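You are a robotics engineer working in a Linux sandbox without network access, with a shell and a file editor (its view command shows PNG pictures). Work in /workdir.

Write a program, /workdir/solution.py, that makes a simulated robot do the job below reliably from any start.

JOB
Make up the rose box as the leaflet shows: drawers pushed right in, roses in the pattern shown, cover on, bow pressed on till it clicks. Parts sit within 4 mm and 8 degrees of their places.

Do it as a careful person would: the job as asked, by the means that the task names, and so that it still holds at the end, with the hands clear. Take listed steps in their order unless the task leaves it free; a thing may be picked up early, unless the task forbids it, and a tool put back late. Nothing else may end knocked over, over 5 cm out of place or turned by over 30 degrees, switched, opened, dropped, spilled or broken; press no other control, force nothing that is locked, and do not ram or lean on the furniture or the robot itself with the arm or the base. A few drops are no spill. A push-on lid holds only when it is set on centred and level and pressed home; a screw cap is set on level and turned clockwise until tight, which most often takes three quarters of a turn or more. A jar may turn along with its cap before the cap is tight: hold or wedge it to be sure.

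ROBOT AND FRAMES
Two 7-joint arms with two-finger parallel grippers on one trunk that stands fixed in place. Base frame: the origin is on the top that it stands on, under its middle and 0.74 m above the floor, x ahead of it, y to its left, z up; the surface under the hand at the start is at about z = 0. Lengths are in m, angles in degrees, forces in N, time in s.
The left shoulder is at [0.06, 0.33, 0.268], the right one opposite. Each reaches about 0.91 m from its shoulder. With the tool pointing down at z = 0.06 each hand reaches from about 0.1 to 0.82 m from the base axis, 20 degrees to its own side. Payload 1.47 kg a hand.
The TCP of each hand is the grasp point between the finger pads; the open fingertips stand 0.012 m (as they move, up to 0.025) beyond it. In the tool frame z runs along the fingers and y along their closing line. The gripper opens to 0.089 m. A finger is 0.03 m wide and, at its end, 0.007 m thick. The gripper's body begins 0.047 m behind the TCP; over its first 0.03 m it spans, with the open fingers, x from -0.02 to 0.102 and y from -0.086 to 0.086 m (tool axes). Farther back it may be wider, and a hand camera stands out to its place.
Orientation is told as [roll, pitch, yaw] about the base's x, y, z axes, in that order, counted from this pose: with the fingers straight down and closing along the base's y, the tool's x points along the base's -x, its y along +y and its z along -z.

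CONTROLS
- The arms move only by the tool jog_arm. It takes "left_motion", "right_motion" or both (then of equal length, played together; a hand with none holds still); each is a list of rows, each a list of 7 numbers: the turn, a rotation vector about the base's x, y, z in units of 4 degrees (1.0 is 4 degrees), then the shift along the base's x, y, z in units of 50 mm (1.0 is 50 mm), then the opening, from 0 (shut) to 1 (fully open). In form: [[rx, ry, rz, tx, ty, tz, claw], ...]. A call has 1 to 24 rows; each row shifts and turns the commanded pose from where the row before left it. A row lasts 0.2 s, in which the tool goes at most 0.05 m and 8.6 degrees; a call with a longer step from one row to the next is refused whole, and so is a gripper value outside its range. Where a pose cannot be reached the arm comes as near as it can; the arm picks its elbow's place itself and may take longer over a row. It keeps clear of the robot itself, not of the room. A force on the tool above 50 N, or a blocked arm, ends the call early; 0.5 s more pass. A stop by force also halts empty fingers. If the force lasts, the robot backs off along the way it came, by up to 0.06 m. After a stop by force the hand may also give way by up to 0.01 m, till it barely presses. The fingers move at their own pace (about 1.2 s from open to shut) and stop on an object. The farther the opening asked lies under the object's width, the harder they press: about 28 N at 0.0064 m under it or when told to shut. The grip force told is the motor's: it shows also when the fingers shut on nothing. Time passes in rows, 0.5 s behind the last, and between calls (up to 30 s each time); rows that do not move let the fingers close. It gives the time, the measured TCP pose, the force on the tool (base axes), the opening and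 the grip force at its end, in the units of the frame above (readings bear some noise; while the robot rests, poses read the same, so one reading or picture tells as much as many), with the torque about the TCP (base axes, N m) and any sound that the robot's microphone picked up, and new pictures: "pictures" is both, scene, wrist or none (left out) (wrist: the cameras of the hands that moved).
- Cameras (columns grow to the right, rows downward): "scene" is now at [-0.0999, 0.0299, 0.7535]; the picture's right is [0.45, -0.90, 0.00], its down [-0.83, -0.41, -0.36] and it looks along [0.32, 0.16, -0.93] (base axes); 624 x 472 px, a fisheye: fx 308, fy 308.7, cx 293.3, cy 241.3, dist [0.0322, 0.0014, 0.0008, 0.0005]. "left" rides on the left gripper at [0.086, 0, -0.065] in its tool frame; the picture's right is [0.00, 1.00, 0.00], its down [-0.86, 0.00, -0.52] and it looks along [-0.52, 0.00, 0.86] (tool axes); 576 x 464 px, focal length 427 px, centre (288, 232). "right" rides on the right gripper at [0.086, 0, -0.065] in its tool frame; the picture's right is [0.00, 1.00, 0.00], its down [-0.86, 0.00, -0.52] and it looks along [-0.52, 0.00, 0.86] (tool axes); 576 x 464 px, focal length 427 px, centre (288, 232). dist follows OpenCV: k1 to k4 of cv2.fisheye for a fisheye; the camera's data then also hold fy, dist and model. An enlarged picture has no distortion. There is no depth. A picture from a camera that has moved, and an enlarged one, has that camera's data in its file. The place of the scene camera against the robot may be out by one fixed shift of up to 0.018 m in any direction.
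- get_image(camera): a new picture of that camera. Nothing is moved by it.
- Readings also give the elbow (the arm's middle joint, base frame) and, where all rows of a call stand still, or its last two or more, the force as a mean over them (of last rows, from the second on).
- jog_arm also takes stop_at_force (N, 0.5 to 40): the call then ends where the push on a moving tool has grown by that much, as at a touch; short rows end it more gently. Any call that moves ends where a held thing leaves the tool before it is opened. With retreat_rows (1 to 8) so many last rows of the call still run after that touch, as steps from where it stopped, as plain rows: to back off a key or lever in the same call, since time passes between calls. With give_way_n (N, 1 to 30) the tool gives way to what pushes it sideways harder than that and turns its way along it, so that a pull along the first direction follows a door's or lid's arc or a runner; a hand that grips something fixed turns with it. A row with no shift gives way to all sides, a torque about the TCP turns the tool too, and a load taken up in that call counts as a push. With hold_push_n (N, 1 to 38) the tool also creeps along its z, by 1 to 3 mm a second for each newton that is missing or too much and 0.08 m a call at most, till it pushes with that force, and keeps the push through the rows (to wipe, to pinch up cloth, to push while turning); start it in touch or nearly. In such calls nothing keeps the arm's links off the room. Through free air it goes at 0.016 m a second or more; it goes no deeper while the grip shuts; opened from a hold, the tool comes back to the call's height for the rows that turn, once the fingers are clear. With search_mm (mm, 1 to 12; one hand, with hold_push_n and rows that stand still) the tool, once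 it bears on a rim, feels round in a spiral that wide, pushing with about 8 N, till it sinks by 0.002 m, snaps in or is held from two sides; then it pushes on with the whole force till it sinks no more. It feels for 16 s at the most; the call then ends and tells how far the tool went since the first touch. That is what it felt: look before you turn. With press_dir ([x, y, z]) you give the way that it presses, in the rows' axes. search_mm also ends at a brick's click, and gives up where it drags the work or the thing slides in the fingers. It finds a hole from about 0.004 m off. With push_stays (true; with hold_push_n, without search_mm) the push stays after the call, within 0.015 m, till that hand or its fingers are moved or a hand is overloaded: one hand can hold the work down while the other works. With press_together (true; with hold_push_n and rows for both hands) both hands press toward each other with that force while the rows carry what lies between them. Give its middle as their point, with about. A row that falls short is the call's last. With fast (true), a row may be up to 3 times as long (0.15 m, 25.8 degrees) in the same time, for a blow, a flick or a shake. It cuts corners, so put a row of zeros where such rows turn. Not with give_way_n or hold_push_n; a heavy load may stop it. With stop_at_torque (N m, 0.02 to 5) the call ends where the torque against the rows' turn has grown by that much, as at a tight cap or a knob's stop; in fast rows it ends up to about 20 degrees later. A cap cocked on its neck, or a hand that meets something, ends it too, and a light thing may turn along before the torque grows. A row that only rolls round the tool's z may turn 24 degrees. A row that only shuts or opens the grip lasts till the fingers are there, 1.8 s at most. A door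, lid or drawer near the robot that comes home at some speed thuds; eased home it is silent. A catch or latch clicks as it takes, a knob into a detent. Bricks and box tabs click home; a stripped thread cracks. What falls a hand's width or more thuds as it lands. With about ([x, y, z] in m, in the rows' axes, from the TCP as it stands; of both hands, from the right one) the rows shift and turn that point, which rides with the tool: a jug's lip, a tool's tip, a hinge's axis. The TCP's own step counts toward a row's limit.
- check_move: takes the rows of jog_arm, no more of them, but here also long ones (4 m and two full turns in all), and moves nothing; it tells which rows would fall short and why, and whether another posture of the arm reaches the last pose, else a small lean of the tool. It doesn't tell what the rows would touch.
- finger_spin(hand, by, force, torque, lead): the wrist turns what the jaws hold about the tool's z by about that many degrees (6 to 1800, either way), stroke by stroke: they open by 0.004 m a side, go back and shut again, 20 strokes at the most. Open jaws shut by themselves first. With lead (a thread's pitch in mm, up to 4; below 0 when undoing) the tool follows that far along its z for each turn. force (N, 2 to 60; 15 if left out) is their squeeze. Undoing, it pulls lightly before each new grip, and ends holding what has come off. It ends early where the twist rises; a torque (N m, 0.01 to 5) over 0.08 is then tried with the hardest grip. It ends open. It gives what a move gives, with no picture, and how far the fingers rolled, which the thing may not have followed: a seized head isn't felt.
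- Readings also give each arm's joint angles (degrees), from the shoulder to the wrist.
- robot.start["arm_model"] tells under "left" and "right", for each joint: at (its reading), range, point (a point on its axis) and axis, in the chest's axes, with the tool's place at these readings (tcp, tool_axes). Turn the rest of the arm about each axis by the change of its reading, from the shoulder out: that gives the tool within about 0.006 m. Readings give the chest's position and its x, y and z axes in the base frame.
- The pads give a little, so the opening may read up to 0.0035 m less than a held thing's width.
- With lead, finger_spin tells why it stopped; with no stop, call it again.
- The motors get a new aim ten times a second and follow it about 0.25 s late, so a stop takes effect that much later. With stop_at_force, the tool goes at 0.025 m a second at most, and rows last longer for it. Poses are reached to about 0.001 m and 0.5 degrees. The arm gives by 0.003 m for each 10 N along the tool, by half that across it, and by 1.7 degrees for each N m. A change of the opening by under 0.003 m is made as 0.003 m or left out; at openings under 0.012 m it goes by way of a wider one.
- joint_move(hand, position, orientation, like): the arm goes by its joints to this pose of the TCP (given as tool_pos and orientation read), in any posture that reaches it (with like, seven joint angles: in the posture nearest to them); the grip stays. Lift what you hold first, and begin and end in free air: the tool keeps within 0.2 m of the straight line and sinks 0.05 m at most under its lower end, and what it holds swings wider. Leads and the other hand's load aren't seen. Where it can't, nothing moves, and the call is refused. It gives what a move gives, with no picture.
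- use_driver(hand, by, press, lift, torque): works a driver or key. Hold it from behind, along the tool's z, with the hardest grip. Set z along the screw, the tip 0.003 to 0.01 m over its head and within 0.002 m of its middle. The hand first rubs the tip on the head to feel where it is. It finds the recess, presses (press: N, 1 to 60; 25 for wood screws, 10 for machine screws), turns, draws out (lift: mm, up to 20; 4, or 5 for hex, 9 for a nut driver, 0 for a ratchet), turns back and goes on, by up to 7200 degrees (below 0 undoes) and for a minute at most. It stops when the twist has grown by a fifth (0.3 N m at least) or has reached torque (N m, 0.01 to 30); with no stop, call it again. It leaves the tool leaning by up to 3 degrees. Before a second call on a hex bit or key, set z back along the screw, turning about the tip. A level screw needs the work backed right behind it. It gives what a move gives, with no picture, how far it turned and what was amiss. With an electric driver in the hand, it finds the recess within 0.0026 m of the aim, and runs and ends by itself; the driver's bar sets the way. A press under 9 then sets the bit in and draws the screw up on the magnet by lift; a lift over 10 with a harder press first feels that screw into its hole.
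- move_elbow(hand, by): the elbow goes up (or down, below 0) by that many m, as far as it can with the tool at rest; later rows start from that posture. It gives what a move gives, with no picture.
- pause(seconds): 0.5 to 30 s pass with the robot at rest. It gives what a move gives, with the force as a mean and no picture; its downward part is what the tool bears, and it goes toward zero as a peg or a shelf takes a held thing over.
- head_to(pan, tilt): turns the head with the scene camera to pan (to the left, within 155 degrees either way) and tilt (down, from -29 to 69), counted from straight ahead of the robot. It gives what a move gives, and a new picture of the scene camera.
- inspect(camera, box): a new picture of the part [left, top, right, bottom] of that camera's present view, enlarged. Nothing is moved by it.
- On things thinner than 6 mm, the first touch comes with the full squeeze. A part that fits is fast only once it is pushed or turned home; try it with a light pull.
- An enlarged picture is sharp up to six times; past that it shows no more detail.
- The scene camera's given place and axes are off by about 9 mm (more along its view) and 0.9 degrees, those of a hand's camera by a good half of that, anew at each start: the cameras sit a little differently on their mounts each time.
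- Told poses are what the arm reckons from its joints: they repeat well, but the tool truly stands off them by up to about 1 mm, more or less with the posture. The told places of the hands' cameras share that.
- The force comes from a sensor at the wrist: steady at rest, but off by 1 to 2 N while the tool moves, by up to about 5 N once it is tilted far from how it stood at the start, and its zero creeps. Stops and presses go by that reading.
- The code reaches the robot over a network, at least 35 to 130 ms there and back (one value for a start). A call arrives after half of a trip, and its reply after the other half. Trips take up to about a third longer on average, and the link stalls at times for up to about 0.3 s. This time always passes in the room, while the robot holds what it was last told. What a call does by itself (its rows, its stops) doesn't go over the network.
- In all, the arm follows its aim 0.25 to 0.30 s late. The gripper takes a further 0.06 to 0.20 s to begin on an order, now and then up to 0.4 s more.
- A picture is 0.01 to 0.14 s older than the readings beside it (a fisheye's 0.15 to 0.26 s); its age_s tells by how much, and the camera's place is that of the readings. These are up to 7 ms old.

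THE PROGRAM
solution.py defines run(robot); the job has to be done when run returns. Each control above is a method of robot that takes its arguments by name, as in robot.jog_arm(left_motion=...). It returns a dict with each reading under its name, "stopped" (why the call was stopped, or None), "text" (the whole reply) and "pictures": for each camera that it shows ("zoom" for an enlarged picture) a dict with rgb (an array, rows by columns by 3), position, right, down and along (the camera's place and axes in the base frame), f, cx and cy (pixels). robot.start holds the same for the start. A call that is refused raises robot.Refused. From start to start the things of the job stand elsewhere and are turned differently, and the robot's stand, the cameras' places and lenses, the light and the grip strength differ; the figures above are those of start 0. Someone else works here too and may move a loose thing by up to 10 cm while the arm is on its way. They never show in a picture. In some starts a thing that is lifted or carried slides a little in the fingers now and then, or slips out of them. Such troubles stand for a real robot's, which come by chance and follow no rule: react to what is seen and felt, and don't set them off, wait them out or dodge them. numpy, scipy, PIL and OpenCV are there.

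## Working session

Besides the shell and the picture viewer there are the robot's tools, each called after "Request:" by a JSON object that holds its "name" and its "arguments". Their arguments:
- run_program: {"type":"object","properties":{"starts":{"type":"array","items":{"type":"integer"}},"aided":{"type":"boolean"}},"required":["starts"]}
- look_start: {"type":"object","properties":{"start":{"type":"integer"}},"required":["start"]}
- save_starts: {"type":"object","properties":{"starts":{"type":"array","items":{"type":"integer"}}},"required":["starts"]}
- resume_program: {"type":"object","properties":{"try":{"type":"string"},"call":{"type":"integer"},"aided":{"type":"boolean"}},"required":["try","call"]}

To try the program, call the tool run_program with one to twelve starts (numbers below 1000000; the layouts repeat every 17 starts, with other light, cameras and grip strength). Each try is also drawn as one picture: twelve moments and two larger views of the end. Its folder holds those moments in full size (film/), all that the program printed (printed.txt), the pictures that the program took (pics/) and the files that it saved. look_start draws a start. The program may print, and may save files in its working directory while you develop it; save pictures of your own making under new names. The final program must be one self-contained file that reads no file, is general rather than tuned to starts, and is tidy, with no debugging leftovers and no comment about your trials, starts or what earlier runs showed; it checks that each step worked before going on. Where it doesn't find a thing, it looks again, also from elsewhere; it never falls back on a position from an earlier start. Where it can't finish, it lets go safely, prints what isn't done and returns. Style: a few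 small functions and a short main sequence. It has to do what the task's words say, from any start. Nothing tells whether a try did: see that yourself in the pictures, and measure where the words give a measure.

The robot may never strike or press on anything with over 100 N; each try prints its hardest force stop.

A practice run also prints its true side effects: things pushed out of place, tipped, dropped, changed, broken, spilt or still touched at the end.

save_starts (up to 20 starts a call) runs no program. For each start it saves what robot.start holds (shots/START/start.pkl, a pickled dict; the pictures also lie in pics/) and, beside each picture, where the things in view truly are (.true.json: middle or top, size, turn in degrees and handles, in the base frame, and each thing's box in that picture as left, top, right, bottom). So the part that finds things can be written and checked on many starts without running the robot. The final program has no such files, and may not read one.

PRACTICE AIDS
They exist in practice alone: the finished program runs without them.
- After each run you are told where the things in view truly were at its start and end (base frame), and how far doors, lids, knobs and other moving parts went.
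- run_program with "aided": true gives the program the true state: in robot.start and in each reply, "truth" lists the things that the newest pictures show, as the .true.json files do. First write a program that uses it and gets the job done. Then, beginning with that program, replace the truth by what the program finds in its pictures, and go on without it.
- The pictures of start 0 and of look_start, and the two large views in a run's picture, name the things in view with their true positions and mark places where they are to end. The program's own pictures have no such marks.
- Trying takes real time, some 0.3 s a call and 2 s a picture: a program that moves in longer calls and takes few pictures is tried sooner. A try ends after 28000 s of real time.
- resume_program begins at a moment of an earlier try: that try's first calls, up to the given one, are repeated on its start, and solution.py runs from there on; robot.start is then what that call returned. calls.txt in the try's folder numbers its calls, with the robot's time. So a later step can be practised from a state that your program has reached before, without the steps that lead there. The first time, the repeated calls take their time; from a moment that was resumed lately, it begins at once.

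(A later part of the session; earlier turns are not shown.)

```bash
cd /workdir && cat src/17_table.py src/20_arm.py
```

```text
# ---------------------------------------------------------------- the table

class Table:
    """What is known of the table: the job's things, the walls, and where anything else stands."""
    CELL = 0.005

    def __init__(self):
        self.things = []
        self.walls = [Block(np.array(way), (2, 2, 2)) for way in ((2.68, 0, 0), (0, 2 + LEAST_ROOM, 0))]  # until seen
        self.reserved = []  # room that has to stay free, as things
        self.move, self.failed = None, []  # the move that was begun last, and those that did not work out
        self.grid = square(np.array([0.38, 0.22, 0]), 164, self.CELL)
        self.known, self.clutter = np.zeros((2, *self.grid.shape[:2]), bool)
        self.to_clutter = self.to_unknown = np.ones(self.known.shape)

    box = property(lambda self: next(iter(self.all("box")), None))

    def all(self, *kinds):
        return [thing for thing in self.things if thing.kind in kinds]

    def update(self, old, new):
        self.things[self.things.index(old)] = new
        return new

    def solids(self, ignore=()):
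        return STAND + self.walls + [solid for thing in self.things if thing not in ignore for solid in thing.solids()]

    def floor(self, point):
        """The height of what a thing at this place would lie on."""
        tops = [0.0]
        for thing in self.all("box", "rack", "cover"):
            half = BODIES[thing.kind][0][1]
            if (abs(thing.local(point)[:2]) < np.add(half[:2], 0.005)).all():
                tops.append(thing.pos[2] + half[2])
        return max(tops)

    def find_walls(self, view):
        """A wall stands where the table's colour gives way to the wall's, behind or to a side."""
        self.walls = []
        wall = view.sample("wall", self.grid)
        xs, ys = self.grid[:, 0, 0], self.grid[0, :, 1]
        beside = wall[(xs > 0.4) & (xs < 0.7)].T
        for strips, places, way in ((wall, xs, (1, 0, 0)), (beside, ys, (0, 1, 0)), (beside[::-1], -ys[::-1], (0, -1, 0))):
            rises = ndimage.correlate1d(strips, np.repeat([-1, 1], 6) / 6, axis=0)
            rise = np.sort(rises, axis=1)[:, -40:].mean(1) * (places > (0.62 if way[0] else 0.42))
            if rise.max() > 0.45:
                self.walls.append(Block((2 + max(places[rise.argmax()] - 0.035, LEAST_ROOM)) * np.array(way), (2, 2, 2)))

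    def map_clutter(self, view):
        """Notes what the view shows on the table besides the job's things, where that is not yet known."""
        view = view.without(self.things, 0.014)
        fresh = (view.sample("seen", self.grid) > 0.99) & ~self.known
        marks = (view.sample("other", self.grid) > 0.5) & (clearance(np.insert(self.grid, 3, 0.02, -1), self.walls) > 0)
        self.known |= fresh
        self.clutter |= ndimage.binary_opening(ndimage.binary_closing(marks & fresh, np.ones((3, 3))), np.ones((3, 3)))
        for thing in self.things:
            self.known |= clearance(np.insert(self.grid + thing.pos[2] * UP, 3, 0.018, -1), thing.solids()) < 0
        self.to_clutter = ndimage.distance_transform_edt(~self.clutter) * self.CELL
        unknown = ndimage.binary_opening(~self.known, np.ones((5, 5))) | (self.grid[..., 0] < -0.03)
        self.to_unknown = ndimage.distance_transform_edt(~unknown) * self.CELL

    def room(self, balls, distances):
        cells = np.moveaxis((balls[..., :2] - self.grid[0, 0, :2]) / self.CELL, -1, 0)
        return ndimage.map_coordinates(distances, cells, order=1, mode="nearest") - balls[..., 3]

    def clutter_cost(self, balls):
        """A cost for coming low over other things, whose height is not known."""
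        depth = (0.005 - self.room(balls, self.to_clutter)).clip(0)
        return min(6.0, 60 * (depth * ramp(balls[:, 2] - balls[:, 3], 0.15, 0.06)).sum())

    def free_room(self, balls, ignore=()):
        """How much bare table there is round each of some rows of balls; what wasn't seen counts in part."""
        solids = self.solids(ignore) + [solid for thing in self.reserved for solid in thing.solids()]
        return np.min([clearance(balls, solids), self.room(balls, self.to_clutter),
                       (self.room(balls, self.to_unknown) + 0.01).clip(0.005)], axis=(0, -1))


# ---------------------------------------------------------------- arms

@dataclass(eq=False)
class Move:
    """A way to do a step: the arm travels to the first pose and jogs through the others."""
    arm: "Arm"
    poses: list
    cost: float = 0.0
    gap: float = FULL_GAP
    held: Thing = None  # what the hand holds, in its tool axes
    postures: np.ndarray = None


def hand_with(gap, held):
    return np.r_[hand_balls(gap), held.balls()] if held else hand_balls(gap)


def closeness(move, solids):
    """A cost for bringing the hand, and what it holds on the way to the last pose, near to things."""
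    hands = [hand_with(move.gap, move.held)] * max(len(move.poses) - 1, 1) + [hand_balls(move.gap)]
    balls = np.concatenate([placed(hand, *pose) for hand, pose in zip(hands, move.poses)])
    gaps = np.minimum(clearance(balls, solids), balls[:, 2] - balls[:, 3] + 0.003)
    cost = 25 * (0.008 - gaps).clip(0).sum() + 300 * (-gaps).clip(0).sum() + move.arm.table.clutter_cost(balls)
    return cost if gaps.min() > -0.003 else np.inf


def likeness(move, other):
    """Whether two moves end in much the same pose of the same arm."""
    (pos, axes), (other_pos, other_axes) = move.poses[-1], other.poses[-1]
    return move.arm is other.arm and norm(pos - other_pos) < 0.02 and abs(axes - other_axes).max() < 0.4


def ranked(moves, ignore=()):
    """Those of the moves that can be made, the cheapest first in closeness to things and in posture."""
    moves = [move for move in moves if all(norm(pos - SHOULDER[move.arm.side]) < 0.88 for pos, _ in move.poses)]
    solids = moves[0].arm.table.solids(ignore) if moves else []
    for move in moves:
        move.cost += closeness(move, solids) + 0.1 * (1 - move.arm.axes[:, 0] @ move.poses[0][1][:, 0])
        move.cost += 2.5 * sum(likeness(move, failed) for failed in move.arm.table.failed)
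    waiting, ready = sorted((move for move in moves if move.cost < WORST_COST), key=lambda move: move.cost), []
    while waiting or ready:
        if waiting and not (ready and ready[0].cost < waiting[0].cost + 0.6):
            move = waiting.pop(0)
            move.cost += move.arm.choose_postures(move, solids)
            ready = sorted(ready + [move] * int(move.cost < WORST_COST), key=lambda move: move.cost)
        else:
            yield ready.pop(0)


def best_move(moves, ignore=()):
    return next(ranked(moves, ignore), None)


class Arm:
    """One arm with its hand and its camera."""

    def __init__(self, side, robot, readings, table):
        self.side, self.robot, self.readings, self.table = side, robot, readings, table
        self.other = None
        self.asked_gap, self.held = FULL_GAP, None
        self.home, self.resting = None, False
        self.camera = Camera()

    pos = property(lambda self: np.array(self.readings[self.side + "_tool_pos"]))
    axes = property(lambda self: turn("xyz", *self.readings[self.side + "_orientation"]) @ tool_axes(0))
    joints = property(lambda self: np.array(self.readings[self.side + "_joint angles"]))
    gap = property(lambda self: self.readings[self.side + "_finger_gap"])
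    load = property(lambda self: self.held.carried(self.pos, self.axes))

    def call(self, control, **arguments):
        """Uses a control; tells why it was stopped, if it was."""
        self.readings.update(getattr(self.robot, control)(**arguments))
        self.resting = False
        for arm in (self, self.other):
            if arm.held and arm.gap < arm.asked_gap + 0.0018:
                kind, arm.held = arm.held.kind, None
                raise Trouble(f"the {arm.side} hand has lost hold of the {kind}")
        return self.readings["stopped"]

    def jog(self, pos=None, axes=None, step=0.03, rows=1, **options):
        """Goes straight to a pose; tells why it was stopped, if it was."""
        shift = np.zeros(3) if pos is None else pos - self.pos
        spin = np.zeros(3) if axes is None else Rotation.from_matrix(axes @ self.axes.T).as_rotvec(degrees=True)
        count = int(np.ceil(max(rows, norm(shift) / step, norm(spin) / 6)))
        row = [float(v) for v in (*spin / count / 4, *shift / count / 0.05, self.asked_gap / FULL_GAP)]
        for done in range(0, count, 24):
            stopped = self.call("jog_arm", **{self.side + "_motion": [row] * min(24, count - done)}, **options)
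            if stopped:
                return stopped
        return None

    def go(self, pos, axes=None, step=0.03):
        """Goes straight to a pose through free air."""
        for _ in range(2):
            if self.jog(pos, axes, step):
                break
            if norm(self.pos - pos) < 0.004:
                return
        raise Trouble(f"the {self.side} arm was held up")

    def feel(self, pos, axes=None, force=3.0, step=0.005):
        """Goes slowly toward a pose; tells whether it touched something, which takes two stops at one place."""
        for attempt in range(4):
            before = self.pos
            if not self.jog(pos, axes, step, stop_at_force=force):
                return False
            if "blocked" in self.readings["stopped"]:
                raise Trouble(f"the {self.side} arm was held up")
            if norm(self.pos - pos) < 0.008 or attempt and norm(self.pos - before) < 0.003:
                break
        return True

    def set_gap(self, gap):
        """Asks the fingers for a gap and gives the one that they reach."""
        if abs(gap - self.asked_gap) > 1e-4:
            self.asked_gap = gap
            self.jog()
        return self.gap

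    def lowest(self):
        """The height of the fingers' lowest point."""
        balls = placed(hand_balls(self.gap), self.pos, self.axes)
        return (balls[:, 2] - balls[:, 3]).min()

    def release(self, gap):
        thing, self.held = self.load, None
        self.set_gap(gap)
        return thing

    def hide_in(self, view):
        """Marks the arm and what it holds as not seen."""
        own = view.camera is self.camera
        model = hand_balls(self.gap)
        hand = placed(model, self.pos, self.axes)
        chain = np.r_[[[*SHOULDER[self.side][:2], 0, 0.06]], arm_balls(self.side, self.joints)[0], hand[[4, 3, 0]]]
        for link in range(4 if own else len(chain) - 1):
            view.hide(chain[link:link + 2])
        for side in (-1, 1):
            view.hide(hand[(side * model[:, 1] > 0) & (model[:, 0] < 0.05) & (model[:, 2] > -0.06)])
        if self.held and not (own and (self.held.is_rose or self.held.kind == "cover")):
            view.hide(self.load.balls() + [0, 0, 0, 0.004])

    def view(self):
        view = View(self.camera, self.robot.get_image(camera=self.side)["pictures"][self.side])
        hide_robot(view, (self, self.other))
        return view

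    def balls(self, joints):
        hand = placed(hand_with(self.gap, self.held), *forward(self.side, joints)[2:])
        return np.r_[arm_balls(self.side, joints)[0], hand[0]]

    def link_gaps(self, joints, solids, other_joints):
        """For rows of joint angles: the least room between the links and the room or the robot."""
        links = arm_balls(self.side, joints)
        hand = hand_balls(FULL_GAP)
        hand = placed(hand[hand[:, 3] > 0.02], *forward(self.side, joints)[2:])
        return np.min([clearance(links[:, 3:], solids).min(1), (links[:, 3:, 2] - links[:, 3:, 3]).min(1) - 0.03,
                       ball_gaps(np.concatenate([links, hand], 1), self.other.balls(other_joints)) - 0.03,
                       ball_gaps(hand, links[:, :4]) - 0.008, ball_gaps(links[:, -1:], links[:, :3]) + 0.02], axis=0)

    def posture_cost(self, joints, solids):
        gaps = self.link_gaps(joints, solids, self.other.home.postures[0] if self.other.home else self.other.joints)
        limit = np.minimum(joints - JOINT_RANGE[0], JOINT_RANGE[1] - joints).min(1)
        elbow = forward(self.side, joints)[0]
        return (np.where(gaps < 0, np.inf, 25 * (0.04 - gaps).clip(0)) + 0.12 * (15 - limit).clip(0)
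                + 4 * (0.57 - elbow[:, 2]) + 0.004 * abs(joints[:, [2, 4]]).sum(1) + 0.04 * (55 - joints[:, 3]).clip(0))

    def choose_postures(self, move, solids):
        """Ranks the postures to begin a move in, and gives the cost of the best.

        In a jog the robot picks the posture itself, taken here as the nearest one, there and back.
        """
        stops = []
        for pose in move.poses[::-1]:
            choices = inverse(self.side, *pose)
            if not len(choices):
                return np.inf
            stops.insert(0, (choices, self.posture_cost(choices, solids)))
        first, cost = joints, _ = stops[0]
        for choices, costs in stops[1:] + stops[-2::-1]:
            steps = norm(joints[:, None] - choices[None])
            cost = np.maximum(cost, costs[steps.argmin(1)] + 0.03 * (steps.min(1) - 60).clip(0))
            joints = choices[steps.argmin(1)]
        cost = cost + 0.001 * abs(first - self.joints).sum(1)
        order = np.argsort(cost)
        move.postures = first[order[cost[order] < cost.min() + 1]][:18:3]
        return cost.min()

    def margins(self, joints):
        """For rows of joint angles: by how much the hand and the links keep more than their distance from things."""
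        solids = self.table.solids()
        hand = placed(hand_with(self.gap, self.held), *forward(self.side, joints)[2:])
        return np.array([clearance(hand, solids).min(1) - 0.02, hand[..., 2].min(1) - 0.13,
                         self.link_gaps(joints, solids, self.other.joints) - 0.01])

    def way_is_clear(self, start, end):
        """Whether a move by the joints stays near the straight line, and no nearer to things than at its ends."""
        joints = np.linspace(start, end, 17)
        pos = forward(self.side, joints)[2]
        off_line = norm(pos[:, None] - np.linspace(pos[0], pos[-1], 17)).min(1).max()
        if off_line > 0.18 or pos[:, 2].min() < pos[[0, -1], 2].min() - 0.04:
            return False
        margins = self.margins(joints)
        return (margins.min(1) > margins[:, [0, -1]].min(1).clip(None, 0) - 0.004).all()

    def swing(self, joints, pos, axes):
        """A move by the joints; tells whether the robot made it."""
        orientation = Rotation.from_matrix(axes @ tool_axes(0)).as_euler("xyz", degrees=True)
        try:
            if self.call("joint_move", hand=self.side, position=pos.tolist(),
                         orientation=orientation.tolist(), like=joints.tolist()):
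                raise Trouble(f"the {self.side} arm was held up")
        except self.robot.Refused:
            return False
        return True

    def vias(self, goal):
        """Postures that may lead round things: above here and above the goal, high ones, and some in between."""
        vias, ends = [], np.array([self.joints, goal])
        for joints, pos, axes in zip(ends, *forward(self.side, ends)[2:]):
            above = inverse(self.side, pos + 0.1 * UP, axes)
            vias += list(above[np.argsort(norm(above - joints))[:1]])
        turns = [heading(pos - SHOULDER[self.side]) * JOINT_SIGN[self.side][0] for pos in forward(self.side, ends)[2]]
        for (lean, bend), base, roll in product(((-15, 110), (5, 75)), (np.mean(turns), *turns, 0), ends[:, 6]):
            vias.append([base, lean, 0, bend, 0, 180 - lean - bend, roll])
        between = np.linspace(*ends, 60) + np.random.default_rng(0).normal([0, -5, 0, -15, 0, 15, 0], 18, (60, 7))
        vias = np.vstack([vias, between.clip(*JOINT_RANGE)])
        return vias[(self.margins(vias).T >= self.margins(ends).min(1).clip(None, 0)).all(1)]

    def route(self, goals, barred):
        """The postures along a short and clear way to one of the goals, none of them barred; empty if there is none."""
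        nodes = np.vstack([self.joints, goals, self.vias(goals[0])])
        lengths = norm((nodes[:, None] - nodes[None]) * [1, 1, 1, 1, 1, 1, 0.4]) + 40
        ahead = np.r_[0, 3 * np.arange(len(goals)), lengths[len(goals) + 1:, 1:len(goals) + 1].min(1)]
        done = {i for i, node in enumerate(nodes) if i and any(abs(node - posture).max() < 3 for posture in barred)}
        queue, checks = [(0.0, [0])], 0
        while queue and checks < 500:
            cost, way = heappop(queue)
            last = way[-1]
            if last in done:
                continue
            checks += 1
            if last == 0 or self.way_is_clear(*nodes[way[-2:]]):
                if 0 < last <= len(goals):
                    return list(nodes[way[1:]])
                done.add(last)
                for node in set(range(len(nodes))) - done:
                    heappush(queue, (cost - ahead[last] + lengths[last, node] + ahead[node], way + [node]))
        return []

    def travel(self, move):
        """Takes the arm through free air to the first pose of a move; tells whether it got there."""
        barred = []
        while len(barred) < 4:
            way = self.route(move.postures, barred)
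            poses = [[part[0] for part in forward(self.side, via)[2:]] for via in way[:-1]] + move.poses[:1]
            refused = next((joints for joints, pose in zip(way, poses) if not self.swing(joints, *pose)), None)
            if refused is None:
                return bool(way)
            barred.append(refused)
        return False

    def rise(self, height):
        if self.pos[2] < height - 0.002:
            self.jog(at_height(self.pos, height), step=0.01, stop_at_force=15)

    def choose_home(self):
        """Picks a place to rest: high, to the arm's own side and away from the box."""
        outward = -JOINT_SIGN[self.side][0]
        options = []
        for angle, spin in product(range(-15, 91, 15), (45, 90)):
            pos = at_height(SHOULDER[self.side], 0.41) + turn("Z", outward * angle) @ [0.41, 0, 0]
            near = max(0, 0.6 - norm(pos[:2] - self.table.box.pos[:2])) if self.table.box else 0
            cost = 8 * near + abs(angle - (0 if self.side == "left" else 30)) / 60
            options.append(Move(self, [(pos, tool_axes(outward * (angle + spin)))], cost, self.gap, self.held))
        self.home, self.resting = best_move(options) or self.home, False

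    def rest(self):
        if not self.resting and not self.travel(self.home):
            raise Trouble(f"the {self.side} arm finds no way to its rest")
        self.resting = True


def hide_robot(view, arms):
    for arm in arms:
        arm.hide_in(view)
    for solid in STAND[:3]:
        view.hide(solid.corners())


def begin(moves, ignore=()):
    """Takes an arm to the first pose of the best move that it finds a way to; gives that move, or None."""
    for move in islice(ranked(moves, ignore), 4):
        move.arm.other.rest()
        move.arm.table.move = move
        if move.arm.travel(move):
            return move
        move.arm.table.failed.append(move)
    return None


def aimed(axes, target, distance, slant=CAMERA_TILT):
    """The tool's pose in which its camera sees the target, at that slant to the fingers."""
    return target - axes @ (CAMERA_PLACE + distance * turn("Y", -slant)[:, 2]), axes


def look_moves(arms, target, distance, elevations=(88, 72, 59), yaws=range(0, 360, 30)):
    """Moves that point a free hand's camera at a target."""
    for arm, elevation, yaw in product(arms, elevations, yaws):
        if not arm.held:
            pose = aimed(tool_axes(yaw, elevation - 90 + CAMERA_TILT), target, distance)
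            yield Move(arm, [pose], 0.03 * abs(elevation - elevations[0]) + 0.3 * arm.resting)


def look(moves):
    """The picture from the best of some moves, or None if none can be made."""
    move = begin(moves)
    return move and move.arm.view()
```

```bash
cd /workdir && cat src/30_survey.py src/40_handling.py
```

```text
# ---------------------------------------------------------------- looking over the table

class Bench:
    """The robot with its two arms and its scene camera, and what it knows of the table."""

    def __init__(self, robot):
        self.robot, self.table, self.camera = robot, Table(), Camera()
        readings = dict(robot.start)
        self.arms = [Arm(side, robot, readings, self.table) for side in ("right", "left")]
        self.arms[0].other, self.arms[1].other = self.arms[::-1]
        self.calibrated = False
        self.box_place = None  # where the box stood before it was shifted

    free_arms = property(lambda self: [arm for arm in self.arms if not arm.held])
    filled = property(lambda self: self.table.box.filled if self.table.box else set())

    def rest(self):
        for arm in sorted(self.arms, key=lambda arm: arm.pos[2]):
            arm.choose_home()
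            arm.rest()

    def scene(self):
        """The table from above, joined from three enlarged pictures of the scene camera."""
        picture = self.robot.head_to(pan=10, tilt=58)["pictures"]["scene"]
        view, tiles = View(Camera(), picture), []
        for y in (-0.28, 0.14, 0.58):
            ray = unit([0.36, y, 0] - view.eye) @ view.axes
            middle = view.centre + view.focal * np.arccos(ray[2]) * unit(ray[:2])
            box = np.r_[(middle - 145).clip(0), np.minimum(middle + 145, np.subtract(picture["rgb"].shape[1::-1], 1))]
            tiles.append(self.robot.inspect(camera="scene", box=box.astype(int).tolist())["pictures"]["zoom"])
        view = View(self.camera, flatten(tiles))
        hide_robot(view, self.arms)
        return view


def side_looks(arms, box, side):
    """Moves that show the box's top and its front (side 1) or its back (side -1)."""
    yaws = box.yaw + 90 * side + np.array([0, 15, -15, 30, -30])
    return look_moves(arms, box.place([0, -0.03 * side, 0.05]), 0.27, (52, 45), yaws)


def learn_box(bench):
    """Calibrates both hands' cameras on the holes of the box, and finds on which side its slots are."""
    table, evidence = bench.table, 0.0
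    for arm in bench.arms:
        sightings = []
        for side in (0, 1, -1, 2):
            box = table.box
            if side in (1, -1):
                view = look(side_looks([arm], box, side))
            elif len(sightings) < 3:
                yaws = heading(arm.axes[:, 0]) + np.arange(-120, 121, 30) if side else range(0, 360, 30)
                view = look(look_moves([arm], box.place([0, 0, FOAM_Z]), 0.25, (59, 50) if side else (88, 72), yaws))
            else:
                break
            box = view and refine([view], box, 0.12)
            holes = find_holes(view, box) if box else {}
            if len(holes) >= 6:
                sightings.append((view, list(holes), view.pixels(np.array(list(holes.values())))))
                box = table.update(table.box, calibrate(arm.camera, sightings, box))
            if box and box.score > 0.25:
                evidence += slot_evidence(view, box) - slot_evidence(view, box.turned(180))
    if evidence == 0:
        raise Trouble("the box and its slots are not to be seen")
    table.update(table.box, table.box.turned(0 if evidence > 0 else 180))
    bench.calibrated = True


def locate_box(bench, scene):
    """Finds the box, and moves the scene camera's view to where the hands' cameras see it."""
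    table = bench.table
    box = replace(table.box or Thing("box", MIDDLE), pos=MIDDLE)
    table.things = [refine([scene], find(scene, box, 0.6, range(-90, 90, 3))[0])]
    rough = table.box
    table.things += find(scene, Thing("leaflet", MIDDLE), 0.6, range(-20, 21, 4))
    if not bench.calibrated:
        table.find_walls(scene)
        bench.rest()
        learn_box(bench)
    else:
        box, holes = track_box(table, look(look_moves(bench.arms, rough.place([0, 0, FOAM_Z]), 0.28)))
        box.filled.difference_update(holes)
    scene.camera.mount[3:6] += (table.box.pos - rough.pos) @ scene.told_axes
    table.things[1:] = find(scene, Thing("leaflet", MIDDLE), 0.6, range(-20, 21, 4))


def track_box(table, view, least=0.15):
    """Follows the box in a hand's picture; gives it, with the holes that show empty."""
    box = view and refine([view], table.box, 0.12)
    if not box or box.score < least:
        raise Trouble("the box is not where it was")
    holes = find_holes(view, box)
    return table.update(table.box, fit_to_holes(box, holes) if holes else box), holes


def sweep(bench, views, most):
    """Adds hands' pictures of those parts of the table that none of the views shows."""
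    table = bench.table
    grid = table.grid + 0.03 * UP
    unseen = (clearance(np.insert(grid, 3, 0.015, -1), table.solids()) > 0) & (abs(grid[..., 0] - 0.28) < 0.3)
    unseen &= np.min([norm(grid[..., :2] - shoulder[:2]) for shoulder in SHOULDER.values()], axis=0) < 0.7
    unseen &= norm(grid - table.box.pos) < 0.62
    for view in views:
        unseen &= view.sample("seen", grid) < 0.5
    for _ in range(most):
        patches = ndimage.binary_opening(unseen, np.ones((7, 7)))
        if not patches.any():
            return
        spot = grid[patches][ndimage.gaussian_filter(patches * 1.0, 14)[patches].argmax()]
        view = look(move for distance in (0.38, 0.3) for move in look_moves(bench.arms, spot, distance, (80, 65)))
        unseen &= norm(grid - spot) > 0.06
        if view:
            views.append(view)
            unseen &= ndimage.minimum_filter(view.sample("seen", grid), 5) < 0.5


def guesses_in(view, kind, table):
    """Where things of a kind may be in a view of the table."""
    middle = at_height(view.onto(view.eye + view.axes[:, 2], 0), 0) if view.picture["along"][2] > -1 else MIDDLE
    reach = 0.62 if middle is MIDDLE else 0.3
    if kind in COLOURS:
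        return search([view], rose_poses(kind, middle, 0, 30), reach, 0.003, 7)
    if kind == "cover":
        pegs = search([view], [Thing("peg", middle)], reach, 0.002, 3)
        return [find(view, Thing(kind, at_height(peg.pos, 0)), 0.012, range(-90, 90, 2))[0] for peg in pegs]
    yaws = {"drawer": range(-180, 180, 10), "rack": range(-90, 90, 4), "bow": [0]}[kind]
    return find(view, Thing(kind, middle), reach, yaws, 3)


def sight(table, views, thing):
    """A thing as some close views show it, or None if it isn't there."""
    if thing.is_rose:
        seen = refine_rose(views, thing, table.floor)
    elif thing.kind == "cover":
        peg = refine(views, Thing("peg", thing.pos))  # unless a lamp's glare hides it
        seen = refine(views, thing) if peg.score < 0.6 else refine(views, replace(thing, pos=peg.pos), 0.003)
    else:
        seen = refine(views, thing)
    return seen if seen.score > LEAST_SCORE[thing.kind] else None


def examine(bench, views, guess):
    """Checks a guess in hands' pictures from close by, and takes such pictures where they are lacking."""
    middle = guess.pos if guess.is_rose else guess.pos + 0.03 * UP
    radius, distance = {"cover": (0.07, 0.3), "rack": (0.07, 0.32)}.get(guess.kind, (0.035, 0.25))
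    close = [view for view in views if norm(view.eye - middle) < distance + 0.09 and view.shows(middle, radius)
             and unit(view.eye - middle)[2] > 0.78]
    for needed in range(1, 3 if guess.is_rose and bench.table.floor(middle) != RACK_Z else 2):
        if len(close) < needed:
            yaws = heading(close[0].eye - middle) + np.arange(-90, 91, 30) if close else range(0, 360, 30)
            view = look(look_moves(bench.arms, middle, distance, (62, 72) if close else (88, 72, 59), yaws))
            close += [view] * bool(view)
            views += [view] * bool(view)
        close.sort(key=lambda view: norm(view.eye - middle))
        guess = close and sight(bench.table, close[:needed], guess)
        if not guess:
            return None
    return guess


def gather(bench, views, kind, count, earlier):
    """Puts up to so many things of a kind on the table's list, trying the likeliest places first."""
    table = bench.table
    guesses = [guess for view in views for guess in guesses_in(view, kind, table)]
    guesses += [replace(thing, score=LEAST_SCORE[kind]) for thing in earlier if thing.kind == kind]
    tried = []
    for guess in sorted(guesses, key=lambda guess: -guess.score):
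        if len(table.all(kind)) >= count or len(tried) >= count + 3 or guess.score < 0.7 * LEAST_SCORE[kind]:
            break
        if is_new(table, guess) and all(norm(guess.pos - place) > 0.03 for place in tried):
            thing = examine(bench, views, guess)
            tried.append(guess.pos)
            if thing and is_new(table, thing):
                table.things.append(thing)


def is_new(table, thing):
    """Whether a thing could be at its place, given what is already known to be on the table."""
    kinds = COLOURS if thing.is_rose else [thing.kind]
    known = [other for other in table.things + table.box.contents() if other.kind in kinds]
    if any(norm((other.pos - thing.pos)[:2]) < 0.03 for other in known):
        return False
    leaflet = table.all("leaflet")[0].local(thing.pos)
    behind = leaflet[0] > 0.025 and abs(leaflet[1]) < 0.2
    return not behind and clearance(np.r_[thing.pos, 0], STAND + table.walls) > 0 and thing.pos[0] > -0.05


def wanted(bench):
    """How many things of each kind should be loose on the table."""
    counts = Counter(["rack"] + [SEATS[number][0] for number in bench.table.box.open_seats(range(len(SEATS)))])
    counts.subtract(arm.held.kind for arm in bench.arms if arm.held)
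    return {kind: counts[kind] for kind in ("rack", "cover", "drawer", "bow", "purple", "red", "white")}


def survey(bench):
    """Finds everything anew: first from above, then with the hands' cameras."""
    table, earlier, first = bench.table, bench.table.things, not bench.table.known.any()
    bench.rest()
    scene = bench.scene()
    locate_box(bench, scene)
    views, more = [scene], []
    sweep(bench, views, 4 * first)
    for thorough in (False, True):
        for kind, count in wanted(bench).items():
            if thorough and len(table.all(kind)) < count and not more:
                more = views[1:]
                sweep(bench, more, 10)
                views = [scene] + more
            if len(table.all(kind)) < count:
                gather(bench, views, kind, count, earlier)
    align(scene, table.things)
    if first:
        table.find_walls(scene)
    for view in views:
        table.map_clutter(view)


# ---------------------------------------------------------------- taking and putting down

@dataclass
class Grip:
    """How things of a kind are held."""
    point: tuple  # between the fingers' ends, in the thing's axes
    depth: float  # of that point beyond the TCP
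    wide: float  # the gap that clears the thing
    tight: float  # the gap that is asked for to hold it
    width: tuple  # least and most of the gap that holds it
    lift: float  # the height that frees it from where it stands
    spins: range  # turns about its own z that leave it the same


GRIPS = {
    "drawer": Grip((0, -0.033, 0.017), 0.016, 0.071, 0.044, (0.05, 0.06), 0.05, range(1)),
    "cover": Grip((0, 0, 0.064), 0.018, 0.04, 0.004, (0.008, 0.018), 0.07, range(0, 360, 180)),
    "bow": Grip((0, 0, 0.019), 0.018, 0.045, 0.008, (0.013, 0.032), 0.04, range(0, 360, 30)),
    **dict.fromkeys(COLOURS, Grip((0, 0, 0), 0.02, 0.047, 0.0266, (0.0288, 0.039), 0.055, range(0, 360, 15))),
}


def lean(axes):
    return np.degrees(np.arccos(np.clip(-axes[2, 2], -1, 1)))


def grip_pose(thing, axes):
    grip = GRIPS[thing.kind]
    return thing.place(grip.point) - grip.depth * axes[:, 2], axes


def holds(thing):
    """The ways in which a thing can lie in the hand, each with a cost; the cheapest first."""
    if thing.is_rose:
        nods = (0, -15, 15, -30, 30) if thing.tilt < 10 else range(-150, 151, 10)
        angles = [(0.02 * abs(nod) + 0.6 * (nod > 0), 0, nod) for nod in nods]
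    else:
        yaws = {"drawer": (90, -90), "cover": range(0, 180, 30), "bow": [0]}[thing.kind]
        nods = (0, 12, -12, 24, -24) if thing.kind == "drawer" else (0, 14, -14)
        angles = [(0.06 * abs(nod), yaw, nod) for nod, yaw in product(nods, yaws)]
    model = Thing(thing.kind, np.zeros(3))
    return [(cost, model.seen_from(*grip_pose(model, tool_axes(yaw, nod)))) for cost, yaw, nod in sorted(angles)]


def tool_pose(held, goal):
    """Where the tool is when what it holds is at a goal."""
    axes = goal.axes @ held.axes.T
    return goal.pos - axes @ held.pos, axes


def tool_poses(held, goal):
    """The same for each spin that leaves the thing as it is, as far as the fingers point down and lie level."""
    poses = (tool_pose(held, replace(goal, axes=goal.axes @ turn("Z", spin))) for spin in GRIPS[goal.kind].spins)
    return [(pos, axes) for pos, axes in poses if lean(axes) < 68 and abs(axes[2, 1]) < 0.2]


def looking_down(axes):
    """The tool's axes, or upright ones if its camera would look along the table."""
    return axes if axes[2, 0] > -0.1 else tool_axes(heading(-axes[:, 0]))


def take_moves(arm, held, thing):
    grip = GRIPS[thing.kind]
    target, distance = {"cover": (thing.pos + 0.05 * UP, 0.3), "drawer": (thing.pos + 0.02 * UP, 0.22)}.get(
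        thing.kind, (thing.place(grip.point), 0.2))
    return [Move(arm, [aimed(looking_down(axes), target, distance), (pos + 0.04 * UP, axes), (pos, axes)],
                 0.03 * max(lean(axes) - 45, 0), grip.wide) for pos, axes in tool_poses(held, thing)]


def put_moves(arm, held, goal):
    grip = GRIPS[goal.kind]
    return [Move(arm, [(pos + (grip.lift + 0.04) * UP, axes), (pos + 0.012 * UP, axes), (pos, axes)], 0, grip.wide, held)
            for pos, axes in tool_poses(held, goal)]


@dataclass
class Plan:
    """An arm takes a thing so that it lies in the hand in a way that suits a goal."""
    cost: float
    arm: Arm
    thing: Thing
    held: Thing
    goal: object


def plans(arms, thing, goals, moves_to, ignore=()):
    """Plans to take a thing to one of the goals, where moves_to(arm, held, goal) are the moves that put it there."""
    ignore = [thing, *ignore]
    for (cost, held), arm in product(holds(thing), sorted(arms, key=lambda arm: norm(thing.pos - SHOULDER[arm.side]))):
        taking = best_move(take_moves(arm, held, thing), ignore) if any(moves_to(arm, held, goal) for goal in goals) else None
        for goal in goals if taking else ():
            putting = best_move(moves_to(arm, held, goal), ignore)
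            if putting:
                yield Plan(cost + taking.cost + putting.cost, arm, thing, held, goal)


def good_plan(options, enough=2.2):
    """The first of the plans that is cheap enough, a bar that drops with each one; else the cheapest, or None."""
    best = None
    for count, option in enumerate(options):
        best = option if best is None or option.cost < best.cost else best
        if best.cost < enough + 0.3 * count:
            break
    return best


def hover(plan):
    """Brings the open fingers just above a thing, looking twice on the way; gives the thing as it is seen."""
    arm, thing, table = plan.arm, plan.thing, plan.arm.table
    move = begin(take_moves(arm, plan.held, thing), [thing])
    if not move:
        raise Trouble(f"there is no way to a {NAMES[thing.kind]}")
    arm.set_gap(FULL_GAP)
    seen = sight(table, [arm.view()], thing)
    if seen and seen.kind == thing.kind and norm((seen.pos - thing.pos)[:2]) < 0.015:
        swivel = wrap(seen.yaw - thing.yaw, 180) * (thing.kind == "drawer" or 10 < thing.tilt < 150)
        pos, axes = grip_pose(seen, turn("Z", swivel) @ move.poses[-1][1])
        arm.go(pos + 0.04 * UP, axes)
        close = search([arm.view()], [replace(seen, kind="peg") if seen.kind == "cover" else seen], 0.02, 0.0012)[0]
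        _say('hover', _err(seen), (close.pos - seen.pos).round(4), round(close.score, 2))
        if close.score > 0.2 and norm(close.pos - seen.pos) < 0.008:
            return table.update(thing, seen.moved((close.pos - seen.pos) * (0.5 if axes[2, 0] > -0.3 else 0)))
    raise Trouble(f"a {NAMES[thing.kind]} is not where it was")


def take(plan):
    """Takes a thing and lifts it; tells if it did, as the thing may turn out to lie otherwise."""
    arm, grip, thing = plan.arm, GRIPS[plan.thing.kind], hover(plan)
    pos, axes = grip_pose(thing, arm.axes)
    if thing.axes[:, 2] @ plan.thing.axes[:, 2] < 0.9:
        arm.go(arm.pos + 0.05 * UP)
        return False
    arm.set_gap(grip.wide)
    if arm.feel(pos, axes, force=4) and arm.pos[2] > pos[2] + 0.004:
        raise Trouble(f"the fingers met something above a {NAMES[thing.kind]}")
    if not grip.width[0] < arm.set_gap(grip.tight) < grip.width[1]:
        arm.set_gap(grip.wide)
        raise Trouble(f"the fingers missed a {NAMES[thing.kind]}")
    arm.table.things.remove(thing)
    arm.held = thing.seen_from(arm.pos, arm.axes)
    if thing.kind == "drawer":
        arm.held.axes = plan.held.axes
    arm.held.pos[1] -= arm.held.place(grip.point)[1]
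    arm.go(arm.pos + grip.lift * UP, step=0.012)
    arm.go(arm.pos + 0.04 * UP)
    return True


def put_down(arm, goal):
    """Sets what the hand holds on the table."""
    move = begin(put_moves(arm, arm.held, goal))
    if not move:
        raise Trouble(f"there is no way to put the {NAMES[goal.kind]} down")
    pos, axes = move.poses[-1]
    if arm.feel(pos - 0.004 * UP, axes) and arm.pos[2] > pos[2] + 0.012:
        raise Trouble(f"the place for the {NAMES[goal.kind]} is not free")
    arm.release(GRIPS[goal.kind].wide)
    arm.table.things.append(goal)
    arm.go(arm.pos + 0.09 * UP, step=0.015)


def spots(table, thing, near):
    """Poses for a thing on bare table, well apart from each other; roomy ones near a point first."""
    if thing.is_rose:
        models = [Thing(thing.kind, 0.019 * UP, turn("ZY", way, 80)) for way in range(0, 360, 45)]
    else:
        yaws = {"drawer": range(0, 360, 45), "cover": (0, 45, 90, 135, thing.yaw), "bow": [0]}[thing.kind]
        models = [Thing(thing.kind, np.zeros(3)).turned(yaw) for yaw in yaws]
    places = lattice((0.25, 0.6), 0.02) + [0.36, 0.05, 0]
    options = []
    for model in models:
        room = table.free_room(placed(model.balls(), places, np.eye(3)), [thing])
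        costs = 4 * norm(places - near) + 50 * (0.04 - room).clip(0)
        options += [(cost, model.moved(place)) for cost, place in zip(costs[room > 0.008], places[room > 0.008])]
    given = []
    for _, spot in sorted(options, key=lambda option: option[0]):
        if all(norm(spot.pos - other.pos) > 0.07 or abs(spot.axes - other.axes).max() > 0.9 for other in given):
            given.append(spot)
            yield spot


def set_aside(bench, thing, arms, worst=np.inf):
    """Moves a thing to a bare spot from which it can be taken to its seat; tells if it could, at less than a cost."""
    table = bench.table
    seats = [number for number in table.box.open_seats(range(len(SEATS))) if SEATS[number][0] == thing.kind][:1]
    for spot in islice(spots(table, thing, at_height(thing.pos + table.box.pos, 0) / 2), 24):
        plan = good_plan(plans(arms, thing, [spot], put_moves))
        onward = plan and good_plan(plans(bench.arms, spot, seats, seat_moves, [thing]), 4)
        if plan and (table.reserved and worst == np.inf or onward and plan.cost + onward.cost < worst + 1):
            _say('set aside', _err(thing), plan.arm.side, spot.pos.round(2), round(plan.cost, 1), onward and round(onward.cost, 1))
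            if take(plan):
                put_down(plan.arm, spot)
            return True
    return False


def unload(arm):
    """Puts what the hand holds on a bare spot."""
    thing = arm.load
    for spot in islice(spots(arm.table, thing, at_height(arm.table.box.pos, 0)), 40):
        if best_move(put_moves(arm, arm.held, spot)):
            return put_down(arm, spot)
    raise Trouble(f"there is no room to put the {NAMES[thing.kind]} down")
```

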